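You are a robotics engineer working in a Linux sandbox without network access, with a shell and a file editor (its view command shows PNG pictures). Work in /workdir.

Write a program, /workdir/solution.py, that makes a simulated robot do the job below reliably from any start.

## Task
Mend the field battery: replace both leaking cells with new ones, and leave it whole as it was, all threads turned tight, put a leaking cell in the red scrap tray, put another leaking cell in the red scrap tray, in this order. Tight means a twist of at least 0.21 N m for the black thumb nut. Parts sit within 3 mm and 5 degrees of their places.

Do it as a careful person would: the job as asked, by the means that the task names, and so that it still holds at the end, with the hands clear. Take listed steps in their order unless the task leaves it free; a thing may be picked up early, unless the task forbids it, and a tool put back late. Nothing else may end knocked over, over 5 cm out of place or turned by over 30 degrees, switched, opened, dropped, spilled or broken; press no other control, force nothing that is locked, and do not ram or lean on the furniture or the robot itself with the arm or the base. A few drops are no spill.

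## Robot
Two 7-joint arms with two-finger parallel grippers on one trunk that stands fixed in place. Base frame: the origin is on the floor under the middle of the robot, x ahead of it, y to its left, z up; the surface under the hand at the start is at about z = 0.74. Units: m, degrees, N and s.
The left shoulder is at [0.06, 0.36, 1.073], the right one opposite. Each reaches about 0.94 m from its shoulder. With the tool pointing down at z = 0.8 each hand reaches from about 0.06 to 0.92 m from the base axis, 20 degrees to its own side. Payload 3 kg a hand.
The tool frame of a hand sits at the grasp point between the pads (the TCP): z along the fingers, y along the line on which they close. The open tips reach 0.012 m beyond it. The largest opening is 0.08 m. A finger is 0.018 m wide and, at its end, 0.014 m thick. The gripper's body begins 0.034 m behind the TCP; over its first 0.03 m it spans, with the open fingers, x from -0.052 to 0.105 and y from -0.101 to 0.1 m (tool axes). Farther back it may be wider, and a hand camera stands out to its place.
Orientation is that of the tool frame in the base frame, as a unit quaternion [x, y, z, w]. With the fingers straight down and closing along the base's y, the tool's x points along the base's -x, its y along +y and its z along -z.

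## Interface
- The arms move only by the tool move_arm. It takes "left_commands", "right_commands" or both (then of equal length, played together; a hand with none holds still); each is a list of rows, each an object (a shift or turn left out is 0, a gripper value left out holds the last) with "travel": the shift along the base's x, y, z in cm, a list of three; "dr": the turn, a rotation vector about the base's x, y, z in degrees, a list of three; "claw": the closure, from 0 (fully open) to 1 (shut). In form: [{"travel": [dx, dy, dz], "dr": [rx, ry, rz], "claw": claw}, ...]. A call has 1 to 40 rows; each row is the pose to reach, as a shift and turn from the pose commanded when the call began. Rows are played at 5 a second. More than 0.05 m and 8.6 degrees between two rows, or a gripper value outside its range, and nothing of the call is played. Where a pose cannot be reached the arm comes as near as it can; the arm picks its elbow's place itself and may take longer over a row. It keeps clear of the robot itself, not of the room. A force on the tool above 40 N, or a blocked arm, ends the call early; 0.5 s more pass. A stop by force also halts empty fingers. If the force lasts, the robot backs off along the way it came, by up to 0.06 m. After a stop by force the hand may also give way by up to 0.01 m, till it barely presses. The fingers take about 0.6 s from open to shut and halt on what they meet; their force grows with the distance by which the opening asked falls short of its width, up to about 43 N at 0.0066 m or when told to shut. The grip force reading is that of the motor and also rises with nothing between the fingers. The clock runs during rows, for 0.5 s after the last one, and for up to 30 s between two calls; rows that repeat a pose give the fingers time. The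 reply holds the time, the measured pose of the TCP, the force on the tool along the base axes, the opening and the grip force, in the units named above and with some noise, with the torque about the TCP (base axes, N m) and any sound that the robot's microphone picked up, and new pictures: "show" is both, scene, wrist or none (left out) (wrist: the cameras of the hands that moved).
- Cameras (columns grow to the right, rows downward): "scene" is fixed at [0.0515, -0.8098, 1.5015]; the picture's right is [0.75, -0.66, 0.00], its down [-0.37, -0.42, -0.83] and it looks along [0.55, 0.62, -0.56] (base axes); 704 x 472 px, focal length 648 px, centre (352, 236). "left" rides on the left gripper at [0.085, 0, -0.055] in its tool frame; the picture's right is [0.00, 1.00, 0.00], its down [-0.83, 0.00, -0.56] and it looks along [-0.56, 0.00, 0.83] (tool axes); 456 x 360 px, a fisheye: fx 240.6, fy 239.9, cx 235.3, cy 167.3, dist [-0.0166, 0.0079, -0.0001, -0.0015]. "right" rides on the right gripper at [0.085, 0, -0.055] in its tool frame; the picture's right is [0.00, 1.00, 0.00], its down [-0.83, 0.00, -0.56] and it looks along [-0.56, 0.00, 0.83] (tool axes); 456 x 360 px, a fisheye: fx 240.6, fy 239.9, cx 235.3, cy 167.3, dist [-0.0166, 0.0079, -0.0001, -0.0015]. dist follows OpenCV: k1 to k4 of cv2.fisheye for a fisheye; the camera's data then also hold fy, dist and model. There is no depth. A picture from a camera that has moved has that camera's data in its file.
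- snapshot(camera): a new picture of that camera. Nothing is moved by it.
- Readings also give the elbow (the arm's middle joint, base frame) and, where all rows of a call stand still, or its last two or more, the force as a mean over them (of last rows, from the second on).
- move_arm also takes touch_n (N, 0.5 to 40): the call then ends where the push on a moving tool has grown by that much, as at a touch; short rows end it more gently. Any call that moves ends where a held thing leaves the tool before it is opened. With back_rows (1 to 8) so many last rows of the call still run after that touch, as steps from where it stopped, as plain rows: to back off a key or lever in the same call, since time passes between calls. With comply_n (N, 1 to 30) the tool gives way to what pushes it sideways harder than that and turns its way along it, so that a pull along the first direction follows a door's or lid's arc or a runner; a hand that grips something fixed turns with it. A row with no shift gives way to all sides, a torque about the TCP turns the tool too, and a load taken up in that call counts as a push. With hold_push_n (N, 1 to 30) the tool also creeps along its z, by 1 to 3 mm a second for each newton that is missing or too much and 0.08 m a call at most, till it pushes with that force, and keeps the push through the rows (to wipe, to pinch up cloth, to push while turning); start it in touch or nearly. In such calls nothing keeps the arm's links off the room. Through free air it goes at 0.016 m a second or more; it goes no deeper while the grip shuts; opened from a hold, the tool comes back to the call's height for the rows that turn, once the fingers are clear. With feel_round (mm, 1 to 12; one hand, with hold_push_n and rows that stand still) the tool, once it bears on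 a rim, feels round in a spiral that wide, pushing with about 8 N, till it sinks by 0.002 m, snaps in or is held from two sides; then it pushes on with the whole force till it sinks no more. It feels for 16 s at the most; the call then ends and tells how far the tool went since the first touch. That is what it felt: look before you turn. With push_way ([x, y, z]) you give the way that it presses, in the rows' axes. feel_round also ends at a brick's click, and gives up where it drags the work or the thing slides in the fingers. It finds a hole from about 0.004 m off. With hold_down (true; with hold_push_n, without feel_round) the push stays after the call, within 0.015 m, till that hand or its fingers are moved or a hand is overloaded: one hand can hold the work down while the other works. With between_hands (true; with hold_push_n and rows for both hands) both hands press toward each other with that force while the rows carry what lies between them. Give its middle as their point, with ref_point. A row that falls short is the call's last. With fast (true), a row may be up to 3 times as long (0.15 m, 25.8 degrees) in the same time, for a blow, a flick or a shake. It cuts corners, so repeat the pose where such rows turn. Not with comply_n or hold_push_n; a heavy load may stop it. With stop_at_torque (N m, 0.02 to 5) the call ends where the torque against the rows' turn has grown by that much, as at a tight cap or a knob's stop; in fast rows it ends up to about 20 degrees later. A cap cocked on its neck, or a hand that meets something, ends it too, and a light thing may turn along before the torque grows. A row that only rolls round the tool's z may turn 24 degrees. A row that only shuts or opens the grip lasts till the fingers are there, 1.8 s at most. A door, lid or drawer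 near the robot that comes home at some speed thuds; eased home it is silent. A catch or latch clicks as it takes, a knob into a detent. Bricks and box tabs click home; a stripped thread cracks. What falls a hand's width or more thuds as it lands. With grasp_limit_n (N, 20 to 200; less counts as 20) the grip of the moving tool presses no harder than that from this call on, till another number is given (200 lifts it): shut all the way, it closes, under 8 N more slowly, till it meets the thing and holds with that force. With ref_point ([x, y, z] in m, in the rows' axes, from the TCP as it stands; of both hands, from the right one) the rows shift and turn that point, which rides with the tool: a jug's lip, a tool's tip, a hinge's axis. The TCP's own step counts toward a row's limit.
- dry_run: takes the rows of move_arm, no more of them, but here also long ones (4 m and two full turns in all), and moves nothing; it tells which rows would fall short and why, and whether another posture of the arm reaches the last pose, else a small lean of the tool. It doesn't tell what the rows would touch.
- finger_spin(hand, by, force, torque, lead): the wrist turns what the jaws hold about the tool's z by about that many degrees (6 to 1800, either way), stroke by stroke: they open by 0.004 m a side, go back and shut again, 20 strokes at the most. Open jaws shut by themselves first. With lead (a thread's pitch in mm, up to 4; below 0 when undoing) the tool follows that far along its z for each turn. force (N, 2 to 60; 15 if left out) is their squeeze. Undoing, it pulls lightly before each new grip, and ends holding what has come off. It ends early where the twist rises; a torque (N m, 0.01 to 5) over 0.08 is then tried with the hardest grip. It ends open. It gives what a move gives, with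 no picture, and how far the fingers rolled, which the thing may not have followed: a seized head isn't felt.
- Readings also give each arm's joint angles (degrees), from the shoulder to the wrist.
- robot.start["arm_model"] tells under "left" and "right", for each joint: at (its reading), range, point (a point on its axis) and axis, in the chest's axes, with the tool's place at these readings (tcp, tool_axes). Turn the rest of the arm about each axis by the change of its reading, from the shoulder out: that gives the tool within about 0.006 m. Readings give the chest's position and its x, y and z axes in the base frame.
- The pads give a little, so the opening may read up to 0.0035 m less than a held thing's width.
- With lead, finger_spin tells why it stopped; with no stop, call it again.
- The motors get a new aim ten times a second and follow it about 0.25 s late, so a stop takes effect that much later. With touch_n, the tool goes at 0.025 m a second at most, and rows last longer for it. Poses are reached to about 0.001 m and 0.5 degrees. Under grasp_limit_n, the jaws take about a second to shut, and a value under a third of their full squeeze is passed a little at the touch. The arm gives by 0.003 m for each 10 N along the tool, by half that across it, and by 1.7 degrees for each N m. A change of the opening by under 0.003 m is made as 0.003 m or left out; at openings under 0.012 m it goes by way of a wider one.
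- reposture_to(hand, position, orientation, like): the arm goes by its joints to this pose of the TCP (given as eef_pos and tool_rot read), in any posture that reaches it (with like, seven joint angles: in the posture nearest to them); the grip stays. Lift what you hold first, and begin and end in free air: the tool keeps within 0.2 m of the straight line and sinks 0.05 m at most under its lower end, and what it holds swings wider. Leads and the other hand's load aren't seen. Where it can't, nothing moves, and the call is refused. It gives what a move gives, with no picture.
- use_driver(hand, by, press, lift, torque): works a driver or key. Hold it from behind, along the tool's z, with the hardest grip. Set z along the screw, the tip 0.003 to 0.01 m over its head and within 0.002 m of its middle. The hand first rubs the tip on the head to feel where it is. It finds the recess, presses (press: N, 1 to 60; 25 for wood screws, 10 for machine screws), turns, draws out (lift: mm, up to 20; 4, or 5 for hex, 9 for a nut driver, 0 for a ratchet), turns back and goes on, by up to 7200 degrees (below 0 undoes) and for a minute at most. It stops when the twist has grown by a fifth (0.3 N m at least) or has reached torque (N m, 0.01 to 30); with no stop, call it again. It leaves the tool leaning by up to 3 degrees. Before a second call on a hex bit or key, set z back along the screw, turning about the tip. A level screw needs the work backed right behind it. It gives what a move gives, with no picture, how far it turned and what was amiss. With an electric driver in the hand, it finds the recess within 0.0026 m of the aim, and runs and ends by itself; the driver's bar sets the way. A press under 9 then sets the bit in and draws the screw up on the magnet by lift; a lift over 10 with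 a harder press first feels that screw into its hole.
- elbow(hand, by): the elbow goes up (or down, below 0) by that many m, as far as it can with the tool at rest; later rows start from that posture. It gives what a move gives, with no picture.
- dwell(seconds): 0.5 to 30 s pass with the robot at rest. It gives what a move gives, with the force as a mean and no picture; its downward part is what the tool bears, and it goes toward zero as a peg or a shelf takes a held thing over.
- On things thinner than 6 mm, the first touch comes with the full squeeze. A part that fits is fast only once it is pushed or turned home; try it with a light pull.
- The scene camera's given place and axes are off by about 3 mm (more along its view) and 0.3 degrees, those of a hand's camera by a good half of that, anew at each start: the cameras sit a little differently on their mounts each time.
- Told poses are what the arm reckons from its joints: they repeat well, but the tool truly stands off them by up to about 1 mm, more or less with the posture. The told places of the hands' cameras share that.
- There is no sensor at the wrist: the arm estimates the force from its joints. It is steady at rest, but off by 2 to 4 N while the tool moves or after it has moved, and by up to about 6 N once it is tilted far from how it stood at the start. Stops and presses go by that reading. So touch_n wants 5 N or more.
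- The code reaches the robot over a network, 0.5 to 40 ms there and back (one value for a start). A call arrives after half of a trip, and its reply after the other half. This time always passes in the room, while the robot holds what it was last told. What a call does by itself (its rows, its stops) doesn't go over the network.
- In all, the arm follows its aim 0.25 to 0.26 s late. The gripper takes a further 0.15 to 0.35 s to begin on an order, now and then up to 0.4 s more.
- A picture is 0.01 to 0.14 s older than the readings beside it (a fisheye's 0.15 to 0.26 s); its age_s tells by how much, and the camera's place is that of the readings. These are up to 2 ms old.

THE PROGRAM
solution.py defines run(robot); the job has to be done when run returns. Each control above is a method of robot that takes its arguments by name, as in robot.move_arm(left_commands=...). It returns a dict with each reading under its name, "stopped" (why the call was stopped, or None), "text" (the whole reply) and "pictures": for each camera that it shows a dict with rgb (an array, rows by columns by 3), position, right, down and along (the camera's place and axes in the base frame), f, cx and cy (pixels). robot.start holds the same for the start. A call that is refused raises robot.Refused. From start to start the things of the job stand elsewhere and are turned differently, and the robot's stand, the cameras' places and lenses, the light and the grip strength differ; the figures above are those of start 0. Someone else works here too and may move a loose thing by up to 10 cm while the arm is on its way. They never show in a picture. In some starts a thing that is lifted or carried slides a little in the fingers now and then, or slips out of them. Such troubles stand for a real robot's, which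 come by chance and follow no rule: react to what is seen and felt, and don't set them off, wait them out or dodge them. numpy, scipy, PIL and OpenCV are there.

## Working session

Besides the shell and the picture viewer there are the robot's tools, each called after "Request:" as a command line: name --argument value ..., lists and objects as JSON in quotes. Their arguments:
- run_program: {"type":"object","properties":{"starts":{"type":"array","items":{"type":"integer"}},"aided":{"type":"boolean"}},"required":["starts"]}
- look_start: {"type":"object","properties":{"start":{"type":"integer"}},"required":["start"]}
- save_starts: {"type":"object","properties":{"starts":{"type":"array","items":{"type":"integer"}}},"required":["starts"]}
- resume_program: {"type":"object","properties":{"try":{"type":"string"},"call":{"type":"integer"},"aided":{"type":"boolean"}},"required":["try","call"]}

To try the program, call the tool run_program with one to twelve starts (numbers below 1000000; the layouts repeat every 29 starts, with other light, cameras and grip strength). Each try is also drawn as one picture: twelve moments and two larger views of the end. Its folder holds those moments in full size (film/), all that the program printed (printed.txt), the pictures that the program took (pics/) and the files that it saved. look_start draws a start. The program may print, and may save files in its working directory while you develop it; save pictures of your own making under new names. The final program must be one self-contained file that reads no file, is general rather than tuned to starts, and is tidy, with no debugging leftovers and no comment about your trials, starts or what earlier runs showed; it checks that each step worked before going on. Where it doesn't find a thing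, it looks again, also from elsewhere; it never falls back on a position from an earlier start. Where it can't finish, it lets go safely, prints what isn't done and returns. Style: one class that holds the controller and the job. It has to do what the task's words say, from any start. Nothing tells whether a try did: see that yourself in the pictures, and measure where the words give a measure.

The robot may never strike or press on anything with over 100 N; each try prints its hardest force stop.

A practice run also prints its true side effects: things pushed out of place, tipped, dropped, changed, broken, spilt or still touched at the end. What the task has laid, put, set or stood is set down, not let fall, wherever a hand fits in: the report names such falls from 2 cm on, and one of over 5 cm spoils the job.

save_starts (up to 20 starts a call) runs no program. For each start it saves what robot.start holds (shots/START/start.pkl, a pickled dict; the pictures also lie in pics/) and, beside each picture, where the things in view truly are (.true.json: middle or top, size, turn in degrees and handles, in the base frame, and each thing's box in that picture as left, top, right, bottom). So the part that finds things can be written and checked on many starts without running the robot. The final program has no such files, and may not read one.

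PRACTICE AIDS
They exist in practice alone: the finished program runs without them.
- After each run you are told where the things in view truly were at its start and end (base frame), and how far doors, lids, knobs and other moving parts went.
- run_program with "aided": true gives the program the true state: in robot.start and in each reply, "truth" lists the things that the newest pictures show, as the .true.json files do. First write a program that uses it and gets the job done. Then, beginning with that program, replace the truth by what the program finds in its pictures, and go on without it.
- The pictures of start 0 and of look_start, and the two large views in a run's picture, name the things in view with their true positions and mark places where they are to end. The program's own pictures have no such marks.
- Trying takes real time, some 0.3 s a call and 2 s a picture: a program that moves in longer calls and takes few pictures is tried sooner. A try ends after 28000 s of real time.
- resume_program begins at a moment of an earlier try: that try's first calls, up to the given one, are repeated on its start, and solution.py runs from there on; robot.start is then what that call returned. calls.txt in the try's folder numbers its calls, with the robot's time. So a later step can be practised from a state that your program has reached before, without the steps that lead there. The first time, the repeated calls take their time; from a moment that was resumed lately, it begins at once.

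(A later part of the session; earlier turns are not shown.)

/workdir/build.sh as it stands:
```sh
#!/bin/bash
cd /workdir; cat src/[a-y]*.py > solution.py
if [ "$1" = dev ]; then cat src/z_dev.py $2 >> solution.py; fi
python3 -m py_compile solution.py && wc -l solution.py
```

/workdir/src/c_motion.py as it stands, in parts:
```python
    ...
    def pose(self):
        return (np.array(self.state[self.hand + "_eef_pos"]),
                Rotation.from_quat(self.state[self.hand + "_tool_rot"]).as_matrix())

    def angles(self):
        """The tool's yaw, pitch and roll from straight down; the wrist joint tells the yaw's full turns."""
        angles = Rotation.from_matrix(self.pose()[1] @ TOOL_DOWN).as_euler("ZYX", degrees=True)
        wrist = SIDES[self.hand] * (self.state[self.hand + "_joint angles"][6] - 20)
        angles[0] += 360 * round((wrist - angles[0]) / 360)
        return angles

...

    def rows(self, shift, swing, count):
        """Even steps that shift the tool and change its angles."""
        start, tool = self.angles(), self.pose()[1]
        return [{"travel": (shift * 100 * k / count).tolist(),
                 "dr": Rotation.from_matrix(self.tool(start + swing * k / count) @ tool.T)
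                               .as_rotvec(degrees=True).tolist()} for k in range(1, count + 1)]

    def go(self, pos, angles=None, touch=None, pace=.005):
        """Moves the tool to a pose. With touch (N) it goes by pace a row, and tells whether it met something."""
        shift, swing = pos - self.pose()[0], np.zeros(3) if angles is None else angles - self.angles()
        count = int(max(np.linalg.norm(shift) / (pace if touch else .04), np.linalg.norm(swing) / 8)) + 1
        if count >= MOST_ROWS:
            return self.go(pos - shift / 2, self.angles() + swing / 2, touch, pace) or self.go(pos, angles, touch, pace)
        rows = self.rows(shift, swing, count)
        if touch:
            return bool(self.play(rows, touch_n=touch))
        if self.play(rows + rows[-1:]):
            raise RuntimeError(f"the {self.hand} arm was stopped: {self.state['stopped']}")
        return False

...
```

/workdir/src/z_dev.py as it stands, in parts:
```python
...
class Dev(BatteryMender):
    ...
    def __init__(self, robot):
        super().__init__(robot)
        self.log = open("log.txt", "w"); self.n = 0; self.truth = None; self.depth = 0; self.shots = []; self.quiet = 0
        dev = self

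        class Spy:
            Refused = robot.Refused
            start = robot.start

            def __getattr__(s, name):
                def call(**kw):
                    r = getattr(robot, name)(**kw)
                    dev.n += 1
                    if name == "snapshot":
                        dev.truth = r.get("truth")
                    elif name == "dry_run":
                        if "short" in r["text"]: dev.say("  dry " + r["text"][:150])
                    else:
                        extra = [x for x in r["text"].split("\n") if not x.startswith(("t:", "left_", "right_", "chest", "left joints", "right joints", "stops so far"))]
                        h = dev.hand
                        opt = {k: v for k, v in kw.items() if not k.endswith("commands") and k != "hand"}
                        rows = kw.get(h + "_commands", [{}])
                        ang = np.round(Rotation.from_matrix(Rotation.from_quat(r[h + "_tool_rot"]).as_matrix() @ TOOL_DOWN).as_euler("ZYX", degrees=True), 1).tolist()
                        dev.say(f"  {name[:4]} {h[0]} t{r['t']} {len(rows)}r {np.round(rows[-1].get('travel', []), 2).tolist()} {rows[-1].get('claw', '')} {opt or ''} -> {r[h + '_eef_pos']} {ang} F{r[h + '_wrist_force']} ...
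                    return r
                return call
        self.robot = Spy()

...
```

```bash
cd /workdir && cat src/d_job.py
```

```text
    # ------------------------------------------------------------------ keeping the model true

    def survey(self, outlooks):
        """Pictures of the whole bench, from both hands if they are free."""
        views = []
        for hand in [self.hand] if self.held else sorted(SIDES, key=lambda hand: hand != self.hand):
            self.use(hand)
            if not self.held:
                self.open_to(OPEN)
            for x, y, z, pitch in outlooks:
                self.travel((x, SIDES[hand] * y, z), (0, pitch, 0))
                views.append(self.look())
        self.map_bench(views)
        return views

    def find(self, groups, views, within=None):
        """Finds each group in the views, or else in further ones from other places."""
        looked_further = False
        for group in groups:
            while not self.search(views, group, self.bench_top() if within is None else within):
                if looked_further:
                    raise RuntimeError(f"the {group[0].kind} is nowhere to be seen")
                views, looked_further = views + self.survey(MORE_OUTLOOKS), True
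            self.things += [thing for thing in group if thing not in self.things]
        return views

    def around(self, pos, radius):
        """The part of the bench near a place where a thing can have got to."""
        return self.bench_top(6) & (np.linalg.norm(GRID[..., :2] - pos[:2], axis=-1) < radius)

    def confirm(self, views, group):
        """Fits a group where it should be; if it has gone from there, looks for it in the newest view."""
        lead = group[0]
        was = lead.pos, lead.rot
        if lead.astray and self.search(views, group, self.around(was[0], .05)):
            return
        if self.proof(views, group, self.slack(lead, .004, 3)) > SURE_PROOF:
            return
        self.put(group, *was)
        near = np.linalg.norm(GRID[..., :2] - was[0][:2], axis=-1) < .16
        if not self.search(views[-1:], group, self.bench_top() & near):
            raise RuntimeError(f"the {lead.kind} is not where it was")

    def check_battery(self, view, *parts):
        """Fits the battery as a whole, then the given parts, which have some play, one by one."""
        self.confirm([view], self.battery)
        for part in parts:
            if self.proof([view], [part], self.slack(part, .001, .7)) < LEAST_PROOF:
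                raise RuntimeError(f"the {part.kind} is not in its place")

    def note_grip(self, thing, width):
        self.held, self.grip = thing, self.grip_on(thing, self.surface(thing, .004)[0], *self.pose(), width)

    def check_grip(self, view):
        """Measures how the held thing sits in the fingers, for it may have slid or swung."""
        thing, axes = self.held, self.yawed(self.angles()[0])
        pos, rot, fits = thing.pos, thing.rot, []
        for swing, slid in product((0, 3), (0, .004, .008, .012)):
            self.put([thing], pos - slid * UP, rot)
            proof = self.proof([view], [thing], np.array([.0003, .0003, .003, 0, swing, .2]), axes)
            fits.append((proof - 5 * slid - .02 * swing, thing.pos, thing.rot))
        proof, thing.pos, thing.rot = max(fits, key=lambda fit: fit[0])
        self.note_grip(thing, self.grip.width)
        return proof

    def recover(self, thing):
        """After a trouble: frees the hand and finds out where everything is now."""
        if self.held:
            self.rise()
            self.park(thing.pos)
        self.open_to(max(self.width(), PARTS[thing.kind].width + .016))
        self.rise()
        views = self.survey(OUTLOOKS)
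        lost = []
        for group in [self.battery] + [[t] for t in self.things if t not in self.battery]:
            was = group[0].pos, group[0].rot
            if group[0].astray or self.proof(views, group, self.slack(group[0], .003, 3)) < LEAST_PROOF:
                self.put(group, *was)
                lost.append(group)
        for group in lost:
            if group[0] is not thing:
                self.search(views, group, self.around(group[0].pos, .16))
        if [thing] in lost:
            thing.astray = True
            self.find([[thing]], views, self.around(thing.pos, .6))

    # ------------------------------------------------------------------ taking and putting

    def stays(self, thing, views, limit):
        """Fits a thing to the views, and tells whether it lies about as it was thought to."""
        pos, rot = thing.pos, thing.rot
        if thing in self.battery:
            self.check_battery(views[-1], thing)
        else:
            self.confirm(views, [thing])
        turned = 0 if self.round_from_above(thing) else np.linalg.norm(thing.rot[:, 0] - rot[:, 0])
        return np.linalg.norm(thing.pos - pos) < limit and max(turned, np.linalg.norm(thing.rot[:, 2] - rot[:, 2])) < .25

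    def take(self, thing):
        """Grips a thing, after a look from above and another from close by."""
        def approach(above):
            turn = 0 if self.round_from_above(thing) else self.heading((thing.rot @ rot.T)[:, 0])
            goal = thing.pos + self.yawed(turn) @ (grasp.tcp - pos) + above * UP
            angles = grasp.angles + (turn, 0, 0)
            if above:
                self.go(np.array([*goal[:2], self.pose()[0][2]]), angles)
            if self.go(goal, angles, touch=8) and self.pose()[0][2] > goal[2] + .004:
                raise RuntimeError(f"something is in the way to the {thing.kind}")

        for _ in range(5):
            self.rise()
            grasp, pos, rot = self.choose_grasp(thing), thing.pos, thing.rot
            self.travel(grasp.tcp + .06 * UP, grasp.angles)
            self.open_to(grasp.opening)
            views = [self.look()]
            if self.stays(thing, views, .012):
                approach(.028)
                if self.stays(thing, views + [self.look()], .006):
                    break
        else:
            raise RuntimeError(f"the {thing.kind} keeps moving")
        approach(0)
        if thing.kind == "nut" and thing in self.battery:
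            self.unscrew(thing)
        self.shut()
        self.hold(thing, grasp.width)

    def hold(self, thing, width):
        """Checks that the shut fingers hold the thing, notes how, and lifts it."""
        if abs(self.width() - width) > .004:
            raise RuntimeError(f"the fingers missed the {thing.kind}")
        tcp, tool = self.pose()
        thing.pos = thing.pos - tool[:, 1] * ((thing.pos - tcp) @ tool[:, 1])
        self.proof([self.look()], [thing], np.array([.0005, .0003, .0005, 0, 0, .3]), self.yawed(self.angles()[0]))
        thing.astray = False
        self.note_grip(thing, width)
        if thing in self.battery:
            self.battery.remove(thing)
        if self.lift(PARTS[thing.kind].sink + .004, touch=25):
            raise RuntimeError(f"the {thing.kind} does not come free")
        self.rise()

    def let_go(self):
        """Opens the fingers, draws the hand up and takes a picture of what it left."""
        self.open_to(self.grip.width + .016)
        self.lift(.03)
        return self.look()

    def set_down(self, spot, yaw):
        """Lowers the held thing till it rests on a level surface at a spot, and lets go."""
        thing = self.held
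        self.travel(*self.landing_pose(spot, yaw))
        self.check_grip(self.look())
        tcp, angles = self.landing_pose(spot, yaw)
        touched = self.go(tcp + .008 * UP, angles, touch=8) or self.lift(-.022, touch=6, pace=.0015)
        if not touched or self.pose()[0][2] > tcp[2] + .015:
            self.shunned.append(spot[None])
            raise RuntimeError(f"the {thing.kind} does not come to rest where it should")
        thing.astray = self.grip.tilt > 10
        self.settle(thing, spot[2])
        self.confirm([self.let_go()], [thing])

    def settle(self, thing, floor):
        """Notes that a thing comes to rest on a level surface in the way that is nearest to how it is held."""
        rest, height, _ = min(RESTS[thing.kind], key=lambda rest: abs(rest[0][2, 2] - thing.rot[2, 2]))
        flat = 2 if abs(rest[2, 2]) < .5 else 0
        thing.rot = self.yawed(self.heading(thing.rot[:, flat]) - self.heading(rest[:, flat])) @ rest
        thing.pos = np.array([*thing.pos[:2], floor + height])

    def park(self, goal):
        self.set_down(*self.parking_spot(goal))

    def seat_place(self, thing):
        """Where a part belongs; a link belongs midway over its two cells."""
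        holder = self.battery[0]
        place = holder.pos + holder.rot @ (thing.seat, 0, PARTS[thing.kind].seat)
        cells = [t.pos for t in self.battery if "cell" in t.kind and abs(t.seat - thing.seat) < .03]
        if thing.kind == "link":
            place[:2] = np.mean(cells + [place], 0)[:2]
        return place

    def seat(self):
        """Puts the held part in its place on the battery."""
        thing = self.held
        part, across = PARTS[thing.kind], self.battery[0].rot[:, 1]
        aside = -.05 * across * np.sign(across[0]) * (thing.kind == "bar")    # the bar hides what is right below it

        def aim(above, off=0):
            yaw = self.across_battery()
            if thing.kind in ("link", "bar"):
                yaw -= (self.heading(thing.rot[:, 0]) - self.angles()[0] + 90) % 180 - 90
            return self.carrying_pose(self.seat_place(thing) + above * UP + off, yaw)

        def check():
            view = self.look()
            self.check_grip(view)
            self.check_battery(view)
            if not self.grip.ready:
                raise RuntimeError(f"the {thing.kind} has swung in the fingers")

        def gap():
            return thing.pos[2] - self.seat_place(thing)[2]

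        self.travel(*aim(0, aside))
        check()
        self.travel(*aim(0, aside))
        for attempt in range(4):
            if self.go(*aim(part.sink + .006, aside), touch=8) and gap() > part.sink + .012:
                raise RuntimeError(f"something is in the way of the {thing.kind}")
            check()
            self.go(*aim(part.sink + .005), touch=8)
            self.lift(-part.sink - .01, touch=6, pace=.002)
            if gap() > .0025 and attempt and thing.kind != "bar":
                self.play([{}] * 3, hold_push_n=8, feel_round=3)
            if gap() < .0025:
                break
            self.lift(part.sink + .006 - gap())
        else:
            raise RuntimeError(f"the {thing.kind} does not go into its place")
        self.settle(thing, BENCH)
        thing.pos = self.seat_place(thing)
        self.battery.append(thing)
        self.check_battery(self.let_go(), thing)

    def scrap(self, tray):
        """Stands the held cell in the tray, clear of its walls and of what is in it."""
        thing = self.held
        yaw = self.angles()[0]
        for _ in range(3):
            was = tray.pos
            self.travel(tray.pos + self.yawed(yaw) @ (.05, 0, .18), (yaw, 0, 0))
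            self.confirm([self.look()], [tray])
            if np.linalg.norm(tray.pos - was) < .02:
                break
        inside = [t.pos for t in self.things if t.kind == "leaking cell" and t is not thing and self.in_tray(t, tray)]
        spots = [tray.pos + tray.rot @ (x, 0, TRAY_FLOOR) for x in (-.027, .027)]
        spot = max(spots, key=lambda spot: min([np.linalg.norm(spot - pos) for pos in inside], default=1))
        yaw = self.landing_yaw(spot, self.yaws(), self.obstacles(thing), -.004)
        if yaw is None:
            raise RuntimeError("there is no room for the hand over the tray")
        self.set_down(spot, yaw)
        if not self.in_tray(thing, tray):
            raise RuntimeError("the leaking cell is not in the tray")

    @staticmethod
    def in_tray(thing, tray):
        return bool((np.abs((thing.pos - tray.pos) @ tray.rot) < (.052, .042, .03)).all())

    def bring(self, thing, goal, deliver=None):
        """Takes a thing and delivers it, or else parks it upright on its way to where goal tells.

        A thing that has fallen over, or lies where only the other hand reaches, is parked first.
        After each trouble it finds out where everything is and tries again.
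        """
        troubled = False
        for _ in range(10):
            try:
                if troubled:
                    self.recover(thing)
                troubled, hand = False, self.nearest_hand(thing.pos, goal())
                direct = max(self.stretch(hand, thing.pos), self.stretch(hand, goal())) < REACH
                self.use(hand if direct else self.nearest_hand(thing.pos))
                self.take(thing)
                if deliver and direct and self.grip.ready:
                    return deliver()
                self.park(goal())
                if not deliver and abs(thing.rot[2, 2]) > .9:
                    return None
            except RuntimeError as trouble:
                print(f"Trouble: {trouble}.")
                troubled = True
        raise RuntimeError(f"the {thing.kind} could not be put in place")

    def install(self, part):
        self.bring(part, lambda: self.seat_place(part), self.seat)

    # ------------------------------------------------------------------ the thumb nuts

    def stroke(self, nut, way, force):
        """Turns a nut by one stroke of the wrist: way is 1 to undo it, -1 to do it up."""
        self.wind_back(nut, way)
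        self.shut(force)
        if abs(self.width() - PARTS["nut"].width) > .004:
            raise RuntimeError("the fingers missed the nut")
        rise = max(way * STROKE / 360 * THREAD_PITCH, self.battery[0].pos[2] + NUT_HOME - nut.pos[2])
        self.twist(way * STROKE, rise)
        nut.pos = nut.pos + rise * UP

    def wind_back(self, nut, way):
        """Brings the open fingers round the nut to where a stroke begins."""
        if self.width() < PARTS["nut"].width + .008:
            self.open_to(PARTS["nut"].width + .012)
        yaw = WRIST_MIDDLE[self.hand] - way * STROKE / 2
        self.twist(yaw - self.angles()[0])
        self.go(nut.pos + PARTS["nut"].grasp * UP, np.array([yaw, 0, 0]))

    def unscrew(self, nut):
        """Spins a nut up its stud till it is off the thread and in the fingers."""
        top = self.seat_place(nut)[2]
        while nut.pos[2] < top - .0005:
            self.stroke(nut, 1, FULL_GRIP)
        self.wind_back(nut, 0)
        for _ in range(5):
            self.receive(self.ask("finger_spin", hand=self.hand, by=-720, force=25, lead=-1000 * THREAD_PITCH))
            if "come off" in (self.state["stopped"] or ""):
                nut.pos = self.pose()[0] - PARTS["nut"].grasp * UP
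                return
        raise RuntimeError("the nut does not come off its stud")

    def twist_felt(self, force):
        """Turns a nut on in short steps and returns the twist that it bears at their end."""
        self.shut(force)
        twists = []
        for _ in range(9):
            self.twist(-20)
            twists.append(self.state[self.hand + "_ft_torque"][2])
        return float(np.mean(twists[-6:]))

    def tighten(self, nut):
        """Runs a nut down its stud and tightens it."""
        home = self.battery[0].pos[2] + NUT_HOME
        self.go(nut.pos + PARTS["nut"].grasp * UP, touch=8)
        while nut.pos[2] > home + 1e-5:
            self.stroke(nut, -1, 20)
        for force in (35, 35, 35, FULL_GRIP, FULL_GRIP):
            self.wind_back(nut, -1)
            twist = self.twist_felt(force)
            if twist > TIGHT:
                break
        self.open_to(PARTS["nut"].width + .016)
        self.lift(.03)
        if twist < TIGHT:
            raise RuntimeError(f"a nut bears only {twist:.2f} N m")
        print(f"A nut is tight at {twist:.2f} N m.")

    # ------------------------------------------------------------------ the job

    def model_battery(self):
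        """The whole battery, not yet placed."""
        parts = [self.thing("holder", (0, 0, 0))]
        for kind, seats in (("new cell", POCKETS), ("link", LINKS), ("bar", (0,)), ("nut", STUDS)):
            for seat in seats:
                parts.append(self.thing(kind, (seat, 0, NUT_HOME if kind == "nut" else PARTS[kind].seat)))
                parts[-1].seat = seat
        return parts

    def calibrate(self):
        """Measures where the hand's camera truly sits, from views of the battery with the wrist turned."""
        side, holder, views = SIDES[self.hand], self.battery[0], []
        outward = holder.rot[:, 0] * side * np.sign(holder.rot[1, 0])
        for out, height, turn in ((.03, .19, 0), (.11, .135, 0), (.1, .145, 90), (.08, .145, 180)):
            self.travel(holder.pos + out * outward + height * UP, (-side * turn, 0, 0))
            views.append(self.look())
        others = [thing for thing in self.things if thing not in self.battery]
        slack = self.slack(holder, .004, 2)
        if self.refine(views, self.battery, others, slack, mount=True, reaches=(10, 8, 6, 4, 3, 2.5, 2, 2)) < .6:
            raise RuntimeError("the battery is not where it was")

    def read_cells(self):
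        """Tells from the front which cells leak, and by the rings round the pockets which way up each goes."""
        holder = self.battery[0]
        self.travel(holder.pos + (-.05, 0, .135), (0, 0, 0))
        view = self.look()
        self.check_battery(view)
        angle = np.radians(np.arange(0, 360, 6))
        circle = np.c_[np.cos(angle), np.sin(angle), np.zeros(len(angle))]

        def warm(points):
            colours = self.colours_at(view, points[self.in_sight(view, points, self.things)])
            return np.sum(colours & WARM > 0) > np.sum(colours & BLUE > 0)

        for cell in self.parts("new cell"):
            foot = np.array([*cell.pos[:2], holder.pos[2]])
            cell.rot = LEVEL if warm(foot + .0205 * circle + .0325 * UP) else FLIPPED
            if warm(np.concatenate([foot + .0165 * circle + z * UP for z in (.037, .041, .045)])):
                cell.kind, cell.solids = "leaking cell", SOLIDS["leaking cell"]

    def parts(self, kind):
        return [thing for thing in self.battery if thing.kind == kind]

    def take_stock(self):
        """Finds the battery, the tray and the spare cells. Returns the tray and the spares."""
        for hand in SIDES:
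            self.hand = hand
            self.retire()
        self.battery = self.model_battery()
        loose = [self.thing(kind, (0, 0, 0)) for kind in ("tray", "new cell", "new cell")]
        self.find([self.battery] + [[thing] for thing in loose], self.survey(OUTLOOKS))
        self.read_cells()
        for hand in sorted(SIDES, key=lambda hand: hand != self.hand):
            self.use(hand)
            self.calibrate()
        return loose[0], loose[1:]

    def mend(self, spares):
        """Opens the battery, swaps the leaking cells and closes it again. Returns the leaking cells."""
        leaking = self.parts("leaking cell")
        if len(leaking) != len(spares):
            raise RuntimeError(f"{len(leaking)} cells seem to leak, not {len(spares)}")
        nuts = sorted(self.parts("nut"), key=lambda nut: self.nearest_hand(nut.pos) != self.hand)
        covers = self.parts("bar") + [link for link in self.parts("link")
                                      if any(abs(cell.seat - link.seat) < .03 for cell in leaking)]
        ways_up = [np.sign(cell.rot[2, 2]) for cell in leaking]
        for part in nuts + covers:
            self.bring(part, lambda: self.seat_place(part))
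        for cell in leaking:
            self.bring(cell, lambda: self.tray.pos)
        for cell, way_up in zip(leaking, ways_up):
            spare = max(spares, key=lambda spare: spare.rot[2, 2] * way_up)
            spares.remove(spare)
            spare.seat, spare.way_up = cell.seat, way_up
            self.install(spare)
        for part in covers[::-1]:
            self.install(part)
        for nut in sorted(nuts, key=lambda nut: self.nearest_hand(self.seat_place(nut)) != self.hand):
            self.bring(nut, lambda: self.seat_place(nut), lambda: (self.seat(), self.tighten(nut)))
        return leaking

    def run(self):
        to_do = ["mend the battery", "put a leaking cell in the tray", "put another leaking cell in the tray"]
        try:
            self.tray, spares = self.take_stock()
            leaking = self.mend(spares)
            to_do.pop(0)
            for cell in leaking:
                self.bring(cell, lambda: self.tray.pos, lambda: self.scrap(self.tray))
                to_do.pop(0)
        except RuntimeError as trouble:
            print(f"Giving up: {trouble}.")
        try:
            if self.held:
                self.park(self.held.pos)
            self.retire()
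        except RuntimeError as trouble:
            print(f"Trouble: {trouble}.")
        print("Not done: " + "; ".join(to_do) + "." if to_do else "The battery is mended and both cells are in the tray.")


def run(robot):
    BatteryMender(robot).run()
```

```bash
cd /workdir && sed -i 's/ self.depth = 0;//' src/z_dev.py && ./build.sh dev && cat sm.py
```

```text
1293 solution.py
# python3 sm.py 020 : one line per run with troubles and seat attempts
import sys,glob,re
for d in sorted(glob.glob(f'runs/{sys.argv[1]}_start*'),key=lambda d:int(d.split('start')[1])):
    try: L=open(d+'/log.txt').read().split('\n')
    except FileNotFoundError: continue
    out=[]; cur=None; att=[]
    for l in L:
        w=l.split()
        if len(w)>1 and not l.split(' ',1)[1].startswith('  '):
            cur=None
            if w[1]=='seat': cur=[w[2][0]+w[-2][1].upper(),0]; att.append(cur)
            if w[1]=='!!' and w[2]!='recover:' and (not out or not out[-1].startswith(w[0]+' !!')): out.append(' '.join(w)[:90])
            if w[1]=='search' and out: out.append('     '+' '.join(w)[:120])
            if w[1].startswith('Trace'): out.append('CRASH')
        elif cur and "'touch_n': 6" in l: cur[1]+=1
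        if 'passed its limit' in l: out.append(w[0]+' FORCE STOP')
    print(d[5:],' '.join(f'{a}{b}' for a,b in att))
    for o in out[:int(sys.argv[2]) if len(sys.argv)>2 else 8]: print('    ',o)
```

Request:
run_program --starts '[7]' --aided true

```text
start 7: the program ran to its end; ended at 879 s after 585 calls; force stops 0; side effects: none; picture: runs/021_start7/film.png
truly, at the start (base frame, m): blue dry cell middle [0.635, 0.065, 0.778], turned -90.0 degrees; blue dry cell middle [0.635, 0.019, 0.778], turned -90.0 degrees; blue dry cell middle [0.467, -0.303, 0.77], turned -91.0 degrees; blue dry cell middle [0.744, -0.337, 0.776], turned -68.0 degrees; blue dry cell middle [0.635, -0.119, 0.778], turned -90.0 degrees; blue dry cell middle [0.635, -0.165, 0.778], turned -90.0 degrees; yellow cell link middle [0.635, 0.042, 0.819], turned -90.0 degrees; yellow cell link middle [0.635, -0.05, 0.819], turned -90.0 degrees; yellow cell link middle [0.635, -0.142, 0.819], turned -90.0 degrees; clamp bar middle [0.635, -0.05, 0.82], turned -90.0 degrees; black thumb nut middle [0.635, 0.11, 0.833], turned -90.0 degrees; black thumb nut middle [0.635, -0.21, 0.833], turned -90.0 degrees; leaking cell middle [0.635, -0.027, 0.778], turned -90.0 degrees; leaking cell middle [0.635, -0.073, 0.778], turned -90.0 degrees; cells scrap top [0.668, 0.286, 0.744], turned -84.0 degrees; red scrap tray middle [0.668, 0.286, 0.76], turned -84.0 degrees
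truly, at the end (base frame, m): blue dry cell middle [0.635, 0.066, 0.778], turned -90.0 degrees; blue dry cell middle [0.635, 0.021, 0.778], turned -90.0 degrees; blue dry cell middle [0.635, -0.025, 0.778], turned -92.0 degrees; blue dry cell middle [0.634, -0.071, 0.778], turned -100.0 degrees; blue dry cell middle [0.634, -0.117, 0.778], turned -90.0 degrees; blue dry cell middle [0.634, -0.163, 0.778], turned -90.0 degrees; yellow cell link middle [0.635, 0.044, 0.819], turned -91.0 degrees; yellow cell link middle [0.635, -0.048, 0.819], turned -91.0 degrees; yellow cell link middle [0.634, -0.14, 0.819], turned -90.0 degrees; clamp bar middle [0.635, -0.048, 0.82], turned -90.0 degrees; black thumb nut middle [0.635, 0.112, 0.833], turned -11.0 degrees; black thumb nut middle [0.634, -0.208, 0.833], turned -165.0 degrees; leaking cell middle [0.663, 0.316, 0.774], turned -93.0 degrees; leaking cell middle [0.672, 0.265, 0.774], turned -74.0 degrees; cells scrap top [0.668, 0.286, 0.744], turned -84.0 degrees; red scrap tray middle [0.668, 0.286, 0.76], turned -84.0 degrees
A nut is tight at 0.37 N m.
A nut is tight at 0.38 N m.
The battery is mended and both cells are in the tray.
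t 878.7 cpu 39
```

```bash
cd /workdir && python3 sm.py 021 && grep -v "^[0-9]*   \(move\|look\)" runs/021_start7/log.txt | cut -c1-150 | grep -v "  fit holder" | head -150
```

```text
021_start7 nR1 nR1 lR1 bR1 nR1 nL1
13 search holder True [0.6368, -0.0473, 0.74] up 1.0  2.3s
13 search tray True [0.6728, 0.2905, 0.76] up 1.0 err [4.8, 4.5, 0.0] tilt 0 0.6s
13 search new cell True [0.7475, -0.3369, 0.7719] up -1.0 err [3.5, 0.1, -4.1] tilt 180 0.9s
13 search new cell False [0.0, 0.0, 0.0] up 1.0 err [-467.0, 303.0, -770.0] tilt 0 0.4s
32 search new cell True [0.468, -0.3, 0.7729] up 1.0 err [1.0, 3.0, 2.9] tilt 0 1.6s
32 read_cells   [right] t44.0
34 calibrate   [right] t49.3
43 calibrate   [left] t65.9
51 take nut  [left] t77.4
52   grasp [0.0, 0.0, 6.0] [-90.0, 0.0, 0.0] w0.0293 o0.053 easy True merit 0.066 0.1s
55   fit nut 0.99 at [0.6345, 0.1115, 0.8335] h90.7 up 1.0 moved [0.2, 0.0, 0.0] err [-0.5, 1.5, 0.5] tilt 0
58   fit nut 0.87 at [0.6348, 0.1116, 0.8335] h90.7 up 1.0 moved [-0.0, -0.1, 0.0] err [-0.2, 1.6, 0.5] tilt 0
59 unscrew nut  [left] t88.9
102   fing l t186.6 1r []  {'by': -720, 'force': 25, 'lead': -1.25} -> [0.6348, 0.1117, 0.8536] [110.4, -0.1, -0.3] F[1.1, -0.2, -0.1] T-0.06 w0.029 j
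104   fit nut 0.80 at [0.6348, 0.1115, 0.8468] h90.7 up 1.0 moved [-0.1, -0.2, -0.3] err [-0.2, 0.5, 0.8] tilt 0
106 park  nut [left] t189.7
109   grip nut 0.90 [0.2, 0.1, 7.5] pitch 0.0 tilt 0.4 err [-0.7, 0.7, 0.7] tilt 0
114   fit nut 0.92 at [0.5285, 0.111, 0.7475] h-20.1 up 1.0 moved [0.1, -0.4, 0.0] err [-0.5, 0.0, -0.5] tilt 0
116 take nut  [right] t207.0
117   grasp [0.0, 0.0, 6.0] [90.0, 0.0, 0.0] w0.0293 o0.053 easy True merit 0.066 0.1s
120   fit nut 0.82 at [0.6343, -0.2083, 0.8335] h89.8 up 1.0 moved [-0.2, -0.1, 0.0] err [-0.7, 0.7, 0.5] tilt 0
123   fit nut 0.75 at [0.6345, -0.2074, 0.8335] h89.7 up 1.0 moved [0.1, 0.1, 0.0] err [-0.5, 1.6, 0.5] tilt 0
124 unscrew nut  [right] t216.4
167   fing r t299.6 1r []  {'by': -720, 'force': 25, 'lead': -1.25} -> [0.6329, -0.2114, 0.8537] [-119.5, 0.1, -0.1] F[-0.9, 0.7, 0.2] T0.11 w0.0293 j
169   fit nut 0.86 at [0.6334, -0.2103, 0.8455] h89.7 up 1.0 moved [0.6, 1.1, -1.7] err [-1.6, -1.3, -0.5] tilt 0
171 park  nut [right] t302.7
172   dry right hand would fall short: row 9, 10, 11, 12, 13 (row 9: joint 7 at its end (1 is at the shoulder); short by 0.004 m and 144.0 degrees; an
173   dry right hand would fall short: row 9, 10, 11, 12, 13 (row 9: joint 7 at its end (1 is at the shoulder); short by 0.004 m and 143.0 degrees; an
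174   dry right hand would fall short: row 9, 10, 11, 12, 13 (row 9: joint 7 at its end (1 is at the shoulder); short by 0.005 m and 143.0 degrees; an
175   dry right hand would fall short: row 9, 10, 11, 12, 13 (row 9: joint 2, 7 at its end (1 is at the shoulder); short by 0.003 m and 142.0 degrees;
176   dry right hand would fall short: row 9, 10, 11, 12, 13 (row 9: joint 7 at its end (1 is at the shoulder); short by 0.006 m and 142.0 degrees; an
177   dry right hand would fall short: row 9, 10, 11, 12, 13 (row 9: joint 7 at its end (1 is at the shoulder); short by 0.005 m and 141.0 degrees; an
178   dry right hand would fall short: row 9, 10, 11, 12, 13 (row 9: joint 7 at its end (1 is at the shoulder); short by 0.006 m and 142.0 degrees; an
179   dry right hand would fall short: row 9, 10, 11, 12, 13 (row 9: joint 7 at its end (1 is at the shoulder); short by 0.005 m and 141.0 degrees; an
180   dry right hand would fall short: row 9, 10, 11, 12, 13 (row 9: joint 7 at its end (1 is at the shoulder); short by 0.005 m and 141.0 degrees; an
181   dry right hand would fall short: row 9, 10, 11, 12, 13 (row 9: joint 7 at its end (1 is at the shoulder); short by 0.006 m and 141.0 degrees; an
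182   dry right hand would fall short: row 9, 10, 11, 12, 13 (row 9: joint 7 at its end (1 is at the shoulder); short by 0.005 m and 140.0 degrees; an
183   dry right hand would fall short: row 9, 10, 11, 12, 13 (row 9: joint 7 at its end (1 is at the shoulder); short by 0.006 m and 140.0 degrees; an
186   grip nut 0.90 [1.2, -0.2, 8.0] pitch 0.0 tilt 0.1 err [-2.5, 0.3, -0.1] tilt 0
191   fit nut 0.94 at [0.4807, -0.1586, 0.7475] h29.3 up 1.0 moved [1.2, 1.1, 0.0] err [-1.3, 1.4, -0.5] tilt 0
191 take bar  [right] t315.2
193   grasp [0.0, 0.0, 8.0] [90.0, 0.0, 0.0] w0.0298 o0.054 easy True merit 0.060 0.0s
196   fit bar 0.82 at [0.6342, -0.048, 0.82] h89.3 up 1.0 moved [0.2, 0.1, 0.0] err [-0.8, 1.0, -0.0] tilt 0
199   fit bar 0.55 at [0.6339, -0.0477, 0.82] h89.4 up 1.0 moved [-0.0, 0.2, 0.0] err [-1.1, 1.3, -0.0] tilt 0
202   fit bar 0.33 at [0.6343, -0.0474, 0.8204] h89.5 up 1.0 moved [0.1, 0.3, 0.4] err [-0.7, 1.6, 0.4] tilt 0
204 park  bar [right] t330.6
207   grip bar 0.78 [-0.4, -0.0, 8.4] pitch -0.2 tilt 0.1 err [-0.4, 1.5, -0.4] tilt 0
212   fit bar 0.77 at [0.4331, 0.0646, 0.746] h89.2 up 1.0 moved [-0.1, 0.3, 0.0] err [-0.9, 1.6, 0.0] tilt 0
212 take link  [right] t342.8
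214   grasp [0.0, 0.0, 7.0] [89.0, 0.0, 0.0] w0.0418 o0.066 easy True merit 0.072 0.0s
217   fit link 0.83 at [0.6336, -0.0478, 0.8075] h89.3 up 1.0 moved [-0.0, -0.1, 0.0] err [-0.4, 1.2, -0.0] tilt 0
220   fit link 0.62 at [0.6345, -0.048, 0.8075] h89.4 up 1.0 moved [0.3, 0.0, 0.0] err [0.5, 1.0, -0.0] tilt 0
223   fit link 0.64 at [0.6345, -0.0479, 0.8074] h89.3 up 1.0 moved [0.2, 0.1, -0.1] err [-0.5, 1.1, -0.1] tilt 0
225 park  link [right] t356.9
228   grip link 0.65 [-0.6, -0.0, 6.3] pitch -1.0 tilt 0.2 err [-0.7, 2.2, 0.1] tilt 0
233   fit link 0.75 at [0.5442, -0.4001, 0.7465] h89.1 up 1.0 moved [0.4, -0.3, 0.0] err [0.2, 1.9, -0.0] tilt 0
235 take leaking cell  [left] t373.7
236   grasp [0.0, 0.0, 22.0] [-91.0, 0.0, 0.0] w0.0328 o0.057 easy False merit 0.057 0.0s
239   fit leaking cell 0.80 at [0.6342, -0.0719, 0.7783] h0.4 up -1.0 moved [0.2, -0.3, 0.0] err [-0.8, 0.1, 0.3] tilt 180
242   fit leaking cell 0.74 at [0.6346, -0.0732, 0.7783] h0.5 up -1.0 moved [0.0, -0.5, 0.0] err [-0.4, -1.2, 0.3] tilt 180
245   fit leaking cell 0.67 at [0.6343, -0.073, 0.7779] h0.5 up -1.0 moved [-0.1, 0.2, -0.4] err [0.3, -1.0, -1.1] tilt 180
247 park  leaking cell [left] t388.8
250   grip leaking cell 0.88 [0.1, -0.0, 22.2] pitch -0.2 tilt 0.1 err [-1.0, -0.5, -0.6] tilt 180
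255   fit leaking cell 0.79 at [0.5287, 0.2726, 0.7705] h-43.5 up -1.0 moved [0.3, 0.9, 0.0] err [-1.3, 0.6, 0.5] tilt 180
255 take leaking cell  [left] t401.2
257   grasp [0.0, 0.0, 26.0] [-90.0, 0.0, 0.0] w0.0328 o0.057 easy True merit 0.052 0.0s
260   fit leaking cell 0.82 at [0.6345, -0.0257, 0.7783] h0.5 up 1.0 moved [0.2, -0.5, 0.0] err [-0.5, 0.3, 0.3] tilt 0
263   fit leaking cell 0.66 at [0.6349, -0.0269, 0.7783] h0.6 up 1.0 moved [0.3, -0.7, 0.0] err [-0.1, -0.9, 0.3] tilt 0
266   fit leaking cell 0.70 at [0.635, -0.0269, 0.7783] h0.6 up 1.0 moved [-0.0, -0.0, -0.0] err [-0.0, -0.9, -0.7] tilt 0
268 park  leaking cell [left] t416.1
271   grip leaking cell 0.80 [-0.8, -0.3, 26.8] pitch 0.2 tilt 0.2 err [-0.3, -0.7, -0.1] tilt 0
276   fit leaking cell 0.75 at [0.5277, 0.3858, 0.7705] h0.2 up 1.0 moved [-0.4, 2.2, 0.0] err [-1.3, 0.8, 0.5] tilt 0
278 take new cell  [right] t433.5
279   grasp [0.0, 0.0, 22.0] [120.0, 0.0, 0.0] w0.0328 o0.057 easy True merit 0.067 0.1s
282   fit new cell 0.62 at [0.7434, -0.3356, 0.7758] h0.0 up -1.0 moved [-4.1, 1.3, 3.9] err [-0.6, 1.4, -0.2] tilt 180
285   fit new cell 0.65 at [0.7431, -0.3353, 0.7764] h0.0 up -1.0 moved [-0.3, 0.4, 0.7] err [-0.9, 1.7, 0.4] tilt 180
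288   fit new cell 0.75 at [0.7427, -0.3356, 0.7765] h0.0 up -1.0 moved [0.0, -0.1, 0.1] err [-1.3, 1.4, -0.5] tilt 180
290 seat  new cell [right] t448.1
292   grip new cell 0.68 [0.8, 0.1, 21.3] pitch 0.0 tilt 0.0 err [-1.1, 1.7, -0.3] tilt 180
295   grip new cell 0.60 [0.8, 0.1, 21.4] pitch 0.0 tilt 0.0 err [-1.2, 1.5, -0.1] tilt 180
300   fit new cell 0.58 at [0.6336, -0.07, 0.7783] h-31.0 up -1.0 moved [-0.0, -0.2, 0.0] err [-0.4, 2.0, 0.3] tilt 180
300 take new cell  [right] t463.7
302   grasp [0.0, 0.0, 22.0] [90.0, 0.0, 0.0] w0.0328 o0.057 easy True merit 0.082 0.1s
305   fit new cell 0.75 at [0.4667, -0.3022, 0.7704] h0.0 up 1.0 moved [-1.4, -2.1, -2.4] err [-0.3, 0.8, 0.4] tilt 0
308   fit new cell 0.79 at [0.4666, -0.3014, 0.7702] h0.0 up 1.0 moved [-0.1, 0.7, -0.3] err [-0.4, 1.6, 0.2] tilt 0
311   fit new cell 0.80 at [0.4662, -0.301, 0.7707] h-0.0 up 1.0 moved [-0.1, 0.5, 0.5] err [-0.8, 2.0, -0.3] tilt 0
313 seat  new cell [right] t479.2
315   grip new cell 0.82 [-1.2, -0.1, 21.3] pitch 0.2 tilt 0.3 err [-0.2, 1.7, -0.4] tilt 0
318   grip new cell 0.75 [-1.2, -0.1, 21.0] pitch 0.2 tilt 0.3 err [-0.3, 2.0, 0.2] tilt 0
323   fit new cell 0.78 at [0.6354, -0.0238, 0.7783] h-1.1 up 1.0 moved [0.9, 0.7, 0.0] err [0.4, 3.2, 0.3] tilt 0
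323 take link  [right] t495.3
325   grasp [0.0, 0.0, 7.0] [89.0, 0.0, 0.0] w0.0418 o0.066 easy True merit 0.082 0.0s
328   fit link 0.87 at [0.5438, -0.4018, 0.7465] h89.1 up 1.0 moved [-0.4, -1.7, 0.0] err [-0.2, 0.2, -0.0] tilt 0
331   fit link 0.70 at [0.5437, -0.4014, 0.7465] h89.4 up 1.0 moved [-0.0, 0.4, 0.0] err [-0.3, 0.6, -0.0] tilt 0
334   fit link 0.61 at [0.5432, -0.4015, 0.7466] h89.3 up 1.0 moved [-0.2, -0.0, 0.1] err [-0.8, 0.5, 0.1] tilt 0
336 seat  link [right] t512.3
338   grip link 0.56 [0.4, -0.1, 7.4] pitch 0.0 tilt 0.5 err [-0.3, 0.7, 0.6] tilt 1
341   grip link 0.56 [0.3, 0.2, 7.9] pitch -1.0 tilt 0.5 err [-0.9, 1.1, -0.0] tilt 1
346   fit link 0.68 at [0.6342, -0.0473, 0.8075] h89.0 up 1.0 moved [0.2, -0.0, 0.0] err [-0.8, 0.7, -0.0] tilt 0
346 take bar  [right] t525.8
348   grasp [0.0, 0.0, 8.0] [89.0, 0.0, 0.0] w0.0298 o0.054 easy True merit 0.080 0.0s
351   fit bar 0.91 at [0.4332, 0.0629, 0.746] h89.1 up 1.0 moved [0.1, -1.7, 0.0] err [-0.8, -0.1, 0.0] tilt 0
354   fit bar 0.89 at [0.4334, 0.0627, 0.746] h89.1 up 1.0 moved [0.2, -0.2, 0.0] err [-0.6, -0.3, 0.0] tilt 0
357   fit bar 0.85 at [0.4329, 0.0624, 0.7464] h89.1 up 1.0 moved [-0.2, -0.3, 0.4] err [-1.1, -0.6, 0.4] tilt 0
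359 seat  bar [right] t543.7
361   grip bar 0.71 [0.7, 0.1, 10.6] pitch 0.0 tilt 0.3 err [-0.7, -0.8, 1.2] tilt 0
365   grip bar 0.76 [0.7, -0.1, 10.7] pitch 0.0 tilt 0.3 err [0.0, -0.4, 0.7] tilt 0
370   fit bar 0.63 at [0.6341, -0.0474, 0.82] h89.3 up 1.0 moved [0.1, 0.1, 0.0] err [-0.9, 1.6, -0.0] tilt 0
370 take nut  [right] t559.2
372   grasp [0.0, 0.0, 6.0] [15.0, 0.0, 0.0] w0.0293 o0.053 easy True merit 0.079 0.1s
375   fit nut 0.93 at [0.4803, -0.1601, 0.7475] h29.3 up 1.0 moved [-0.4, -1.5, 0.0] err [-1.7, -0.1, -0.5] tilt 0
378   fit nut 0.95 at [0.4809, -0.1601, 0.7475] h29.3 up 1.0 moved [0.6, -0.1, 0.0] err [-1.1, -0.1, -0.5] tilt 0
381   fit nut 0.50 at [0.4812, -0.1602, 0.7477] h29.3 up 1.0 moved [0.2, 0.2, 0.2] err [-0.8, -0.2, -0.3] tilt 0
383 seat  nut [right] t575.2
385   grip nut 0.84 [-0.3, 0.1, 6.0] pitch -2.5 tilt 0.1 err [-0.4, 0.4, 1.0] tilt 1
388   grip nut 0.86 [-0.3, 0.1, 6.7] pitch -2.5 tilt 0.1 err [-0.9, 0.3, 0.7] tilt 2
393   fit nut 0.87 at [0.6335, -0.2081, 0.841] h103.6 up 1.0 moved [0.2, 0.3, 0.0] err [-0.5, 0.9, -0.0] tilt 0
393 tighten nut  [right] t585.8
455 take nut  [left] t691.6
456   grasp [0.0, 0.0, 6.0] [0.0, 0.0, 0.0] w0.0293 o0.053 easy True merit 0.080 0.1s
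459   fit nut 0.97 at [0.5282, 0.1112, 0.7475] h-20.1 up 1.0 moved [-0.3, 0.2, 0.0] err [-0.8, 0.2, -0.5] tilt 0
462   fit nut 0.94 at [0.5278, 0.1109, 0.7475] h-20.1 up 1.0 moved [-0.4, -0.3, 0.0] err [-1.2, -0.1, -0.5] tilt 0
465   fit nut 0.94 at [0.5281, 0.1109, 0.7477] h-20.1 up 1.0 moved [0.2, 0.1, 0.2] err [0.1, 0.9, -0.3] tilt 0
467 seat  nut [left] t707.9
469   grip nut 0.74 [-0.5, 0.0, 5.7] pitch -1.8 tilt 0.2 err [-0.3, 1.6, 0.8] tilt 1
472   grip nut 0.86 [-0.6, -0.0, 5.9] pitch -1.8 tilt 0.2 err [-0.2, 1.2, 0.7] tilt 2
477   fit nut 0.98 at [0.6343, 0.111, 0.841] h-109.3 up 1.0 moved [0.1, 0.1, 0.0] err [0.3, -1.0, -0.0] tilt 0
477 tighten nut  [left] t718.7
537 take leaking cell  [left] t820.0
539   grasp [0.0, 0.0, 22.0] [-135.0, 0.0, 0.0] w0.0328 o0.057 easy True merit 0.080 0.1s
542   fit leaking cell 0.74 at [0.5293, 0.273, 0.7705] h-43.5 up -1.0 moved [0.6, 0.4, 0.0] err [-0.7, 1.0, 0.5] tilt 180
545   fit leaking cell 0.68 at [0.5289, 0.2726, 0.7705] h-43.5 up -1.0 moved [-0.4, -0.4, 0.0] err [-1.1, 0.6, 0.5] tilt 180
548   fit leaking cell 0.76 at [0.5288, 0.2725, 0.7702] h-43.5 up -1.0 moved [-0.2, -0.0, -0.3] err [-1.2, 0.5, -0.8] tilt 180
550 scrap tray leaking cell [left] t834.2
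552   fit tray 0.55 at [0.669, 0.2915, 0.76] h96.4 up 1.0 moved [-3.8, 1.0, 0.0] err [1.0, 5.5, 0.0] tilt 0
555   grip leaking cell 0.74 [-0.4, -0.2, 22.7] pitch 0.0 tilt 0.1 err [0.4, -0.7, -1.2] tilt 180
560   fit leaking cell 0.66 at [0.6715, 0.266, 0.7745] h16.6 up -1.0 moved [-1.3, 0.8, 0.0] err [-0.5, 1.0, 0.5] tilt 180
560 take leaking cell  [left] t847.4
562   grasp [0.0, 0.0, 22.0] [-75.0, 0.0, 0.0] w0.0328 o0.057 easy True merit 0.083 0.1s
565   fit leaking cell 0.80 at [0.5277, 0.3854, 0.7705] h0.2 up 1.0 moved [-0.0, -0.5, 0.0] err [-1.3, 0.4, 0.5] tilt 0
568   fit leaking cell 0.79 at [0.5278, 0.3844, 0.7705] h0.2 up 1.0 moved [0.1, -0.9, 0.0] err [-1.2, -0.6, 0.5] tilt 0
571   fit leaking cell 0.65 at [0.5269, 0.384, 0.7705] h0.2 up 1.0 moved [-0.2, -0.2, 0.0] err [-0.1, 0.0, -0.5] tilt 0
573 scrap tray leaking cell [left] t861.9
575   fit tray 0.82 at [0.6656, 0.2895, 0.76] h96.1 up 1.0 moved [-3.3, -2.0, 0.0] err [-2.4, 3.5, 0.0] tilt 0
578   grip leaking cell 0.62 [-0.2, -0.4, 21.5] pitch 0.2 tilt 0.2 err [0.1, 0.6, 0.1] tilt 0
583   fit leaking cell 0.81 at [0.6631, 0.3153, 0.7745] h0.2 up 1.0 moved [0.1, -1.0, 0.0] err [0.1, -0.7, 0.5] tilt 0
```

```bash
cd /workdir && awk '$1>=160 && $1<=187' runs/021_start7/log.txt | cut -c1-330 | grep -v "dry right" ; grep -n "dry_run" runs/021_start7/calls.txt | sed -n 1,12p | cut -c1-300
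```

```text
160   move r t282.1 12r [0.0, 0.0, 0.0]   -> [0.6346, -0.2073, 0.8465] [-60.3, 0.5, -0.1] F[0.6, 0.2, 0.9] T0.11 w0.0409 j7 85.7 
161   move r t283.0 2r [-0.01, -0.01, -0.02]   -> [0.6345, -0.2075, 0.8462] [-60.1, -0.1, -0.1] F[0.5, 0.3, 1.1] T0.08 w0.0409 j7 86.0 
162   move r t284.1 1r [] 1.0 {'grasp_limit_n': 200} -> [0.6336, -0.208, 0.8462] [-59.6, -0.1, 0.1] F[-2.5, -1.1, 0.7] T0.11 w0.0293 j7 85.7 
163   move r t287.0 12r [0.0, 0.0, 0.09]   -> [0.6347, -0.2083, 0.847] [-159.7, -0.2, 0.3] F[1.8, -1.3, -0.5] T0.02 w0.0293 j7 -150.5 
164   move r t288.1 1r [] 0.48375  -> [0.6343, -0.2075, 0.8469] [-159.7, -0.2, 0.1] F[-0.3, 0.2, -0.2] T0.06 w0.0412 j7 -150.5 
165   move r t289.8 6r [0.0, 0.0, 0.0]   -> [0.6338, -0.2083, 0.846] [69.5, -0.2, -0.1] F[0.4, 0.0, -0.3] T-0.08 w0.0412 j7 -30.2 
166   move r t290.7 2r [0.07, 0.09, 0.12]   -> [0.635, -0.206, 0.8482] [70.5, 0.2, 0.1] F[-0.6, -1.0, 0.2] T0.04 w0.0412 j7 -31.1 
167   fing r t299.6 1r []  {'by': -720, 'force': 25, 'lead': -1.25} -> [0.6329, -0.2114, 0.8537] [-119.5, 0.1, -0.1] F[-0.9, 0.7, 0.2] T0.11 w0.0293 j7 -190.0 ['fingers rolled: -170.0', 'strokes: 2', 'stopped: it has come off its thread and is still held']
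168   move r t300.8 1r [] 1.0 {'grasp_limit_n': 200} -> [0.6329, -0.2114, 0.8537] [-119.5, 0.1, -0.1] F[-1.1, 0.7, 0.2] T0.1 w0.029 j7 -190.0 
169   look #28
169   fit nut 0.86 at [0.6334, -0.2103, 0.8455] h89.7 up 1.0 moved [0.6, 1.1, -1.7] err [-1.6, -1.3, -0.5] tilt 0
170   move r t301.8 2r [0.0, 0.0, 0.85]  {'touch_n': 25} -> [0.6328, -0.2119, 0.862] [-119.6, 0.1, -0.1] F[0.1, 0.6, -0.8] T0.15 w0.029 j7 -190.4 
171   move r t302.7 2r [0.0, 0.0, 1.37]   -> [0.6327, -0.2116, 0.8761] [-119.6, 0.1, -0.1] F[1.3, 0.0, -0.6] T0.16 w0.029 j7 -191.0 
171 park  nut [right] t302.7
185   move r t305.5 9r [-15.39, 5.16, -0.04]   -> [0.4793, -0.1599, 0.8759] [180.0, -0.1, 0.0] F[0.3, 0.1, 0.9] T0.15 w0.029 j7 -122.0 
186   look #29
186   grip nut 0.90 [1.2, -0.2, 8.0] pitch 0.0 tilt 0.1 err [-2.5, 0.3, -0.1] tilt 0
187   move r t310.9 23r [-0.05, -0.03, -11.24]  {'touch_n': 8} -> [0.4783, -0.1599, 0.7633] [-179.9, -0.1, -0.0] F[0.2, -0.7, 1.6] T0.06 w0.029 j7 -109.2 
52:52 79.3 s dry_run
107:107 189.8 s dry_run
117:117 207.2 s dry_run
172:172 302.9 s dry_run
173:173 302.9 s dry_run
174:174 303.0 s dry_run
175:175 303.0 s dry_run
176:176 303.0 s dry_run
177:177 303.1 s dry_run
178:178 303.1 s dry_run
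179:179 303.1 s dry_run
180:180 303.1 s dry_run
```

```bash
cd /workdir && python3 - <<'E'
import re
p='src/c_motion.py'; s=open(p).read()
old=s[s.index('    def rows(self, shift'):s.index('    def go(self')]
new='''    def rows(self, shift, swing, count):
        """Even steps that shift the tool and change its angles, also by more than half a turn."""
        start, tool = self.angles(), self.pose()[1]
        rows, turn = [], np.zeros(3)
        for share in np.arange(1, count + 1) / count:
            short = Rotation.from_matrix(self.tool(start + swing * share) @ tool.T).as_rotvec(degrees=True)
            long = short * (1 - 360 / max(np.linalg.norm(short), 1))
            turn = min(short, long, key=lambda way: np.linalg.norm(way - turn))
            rows.append({"travel": (100 * shift * share).tolist(), "dr": turn.tolist()})
        return rows

'''
open(p,'w').write(s.replace(old,new))
E
./build.sh dev
```

```text
1297 solution.py
```

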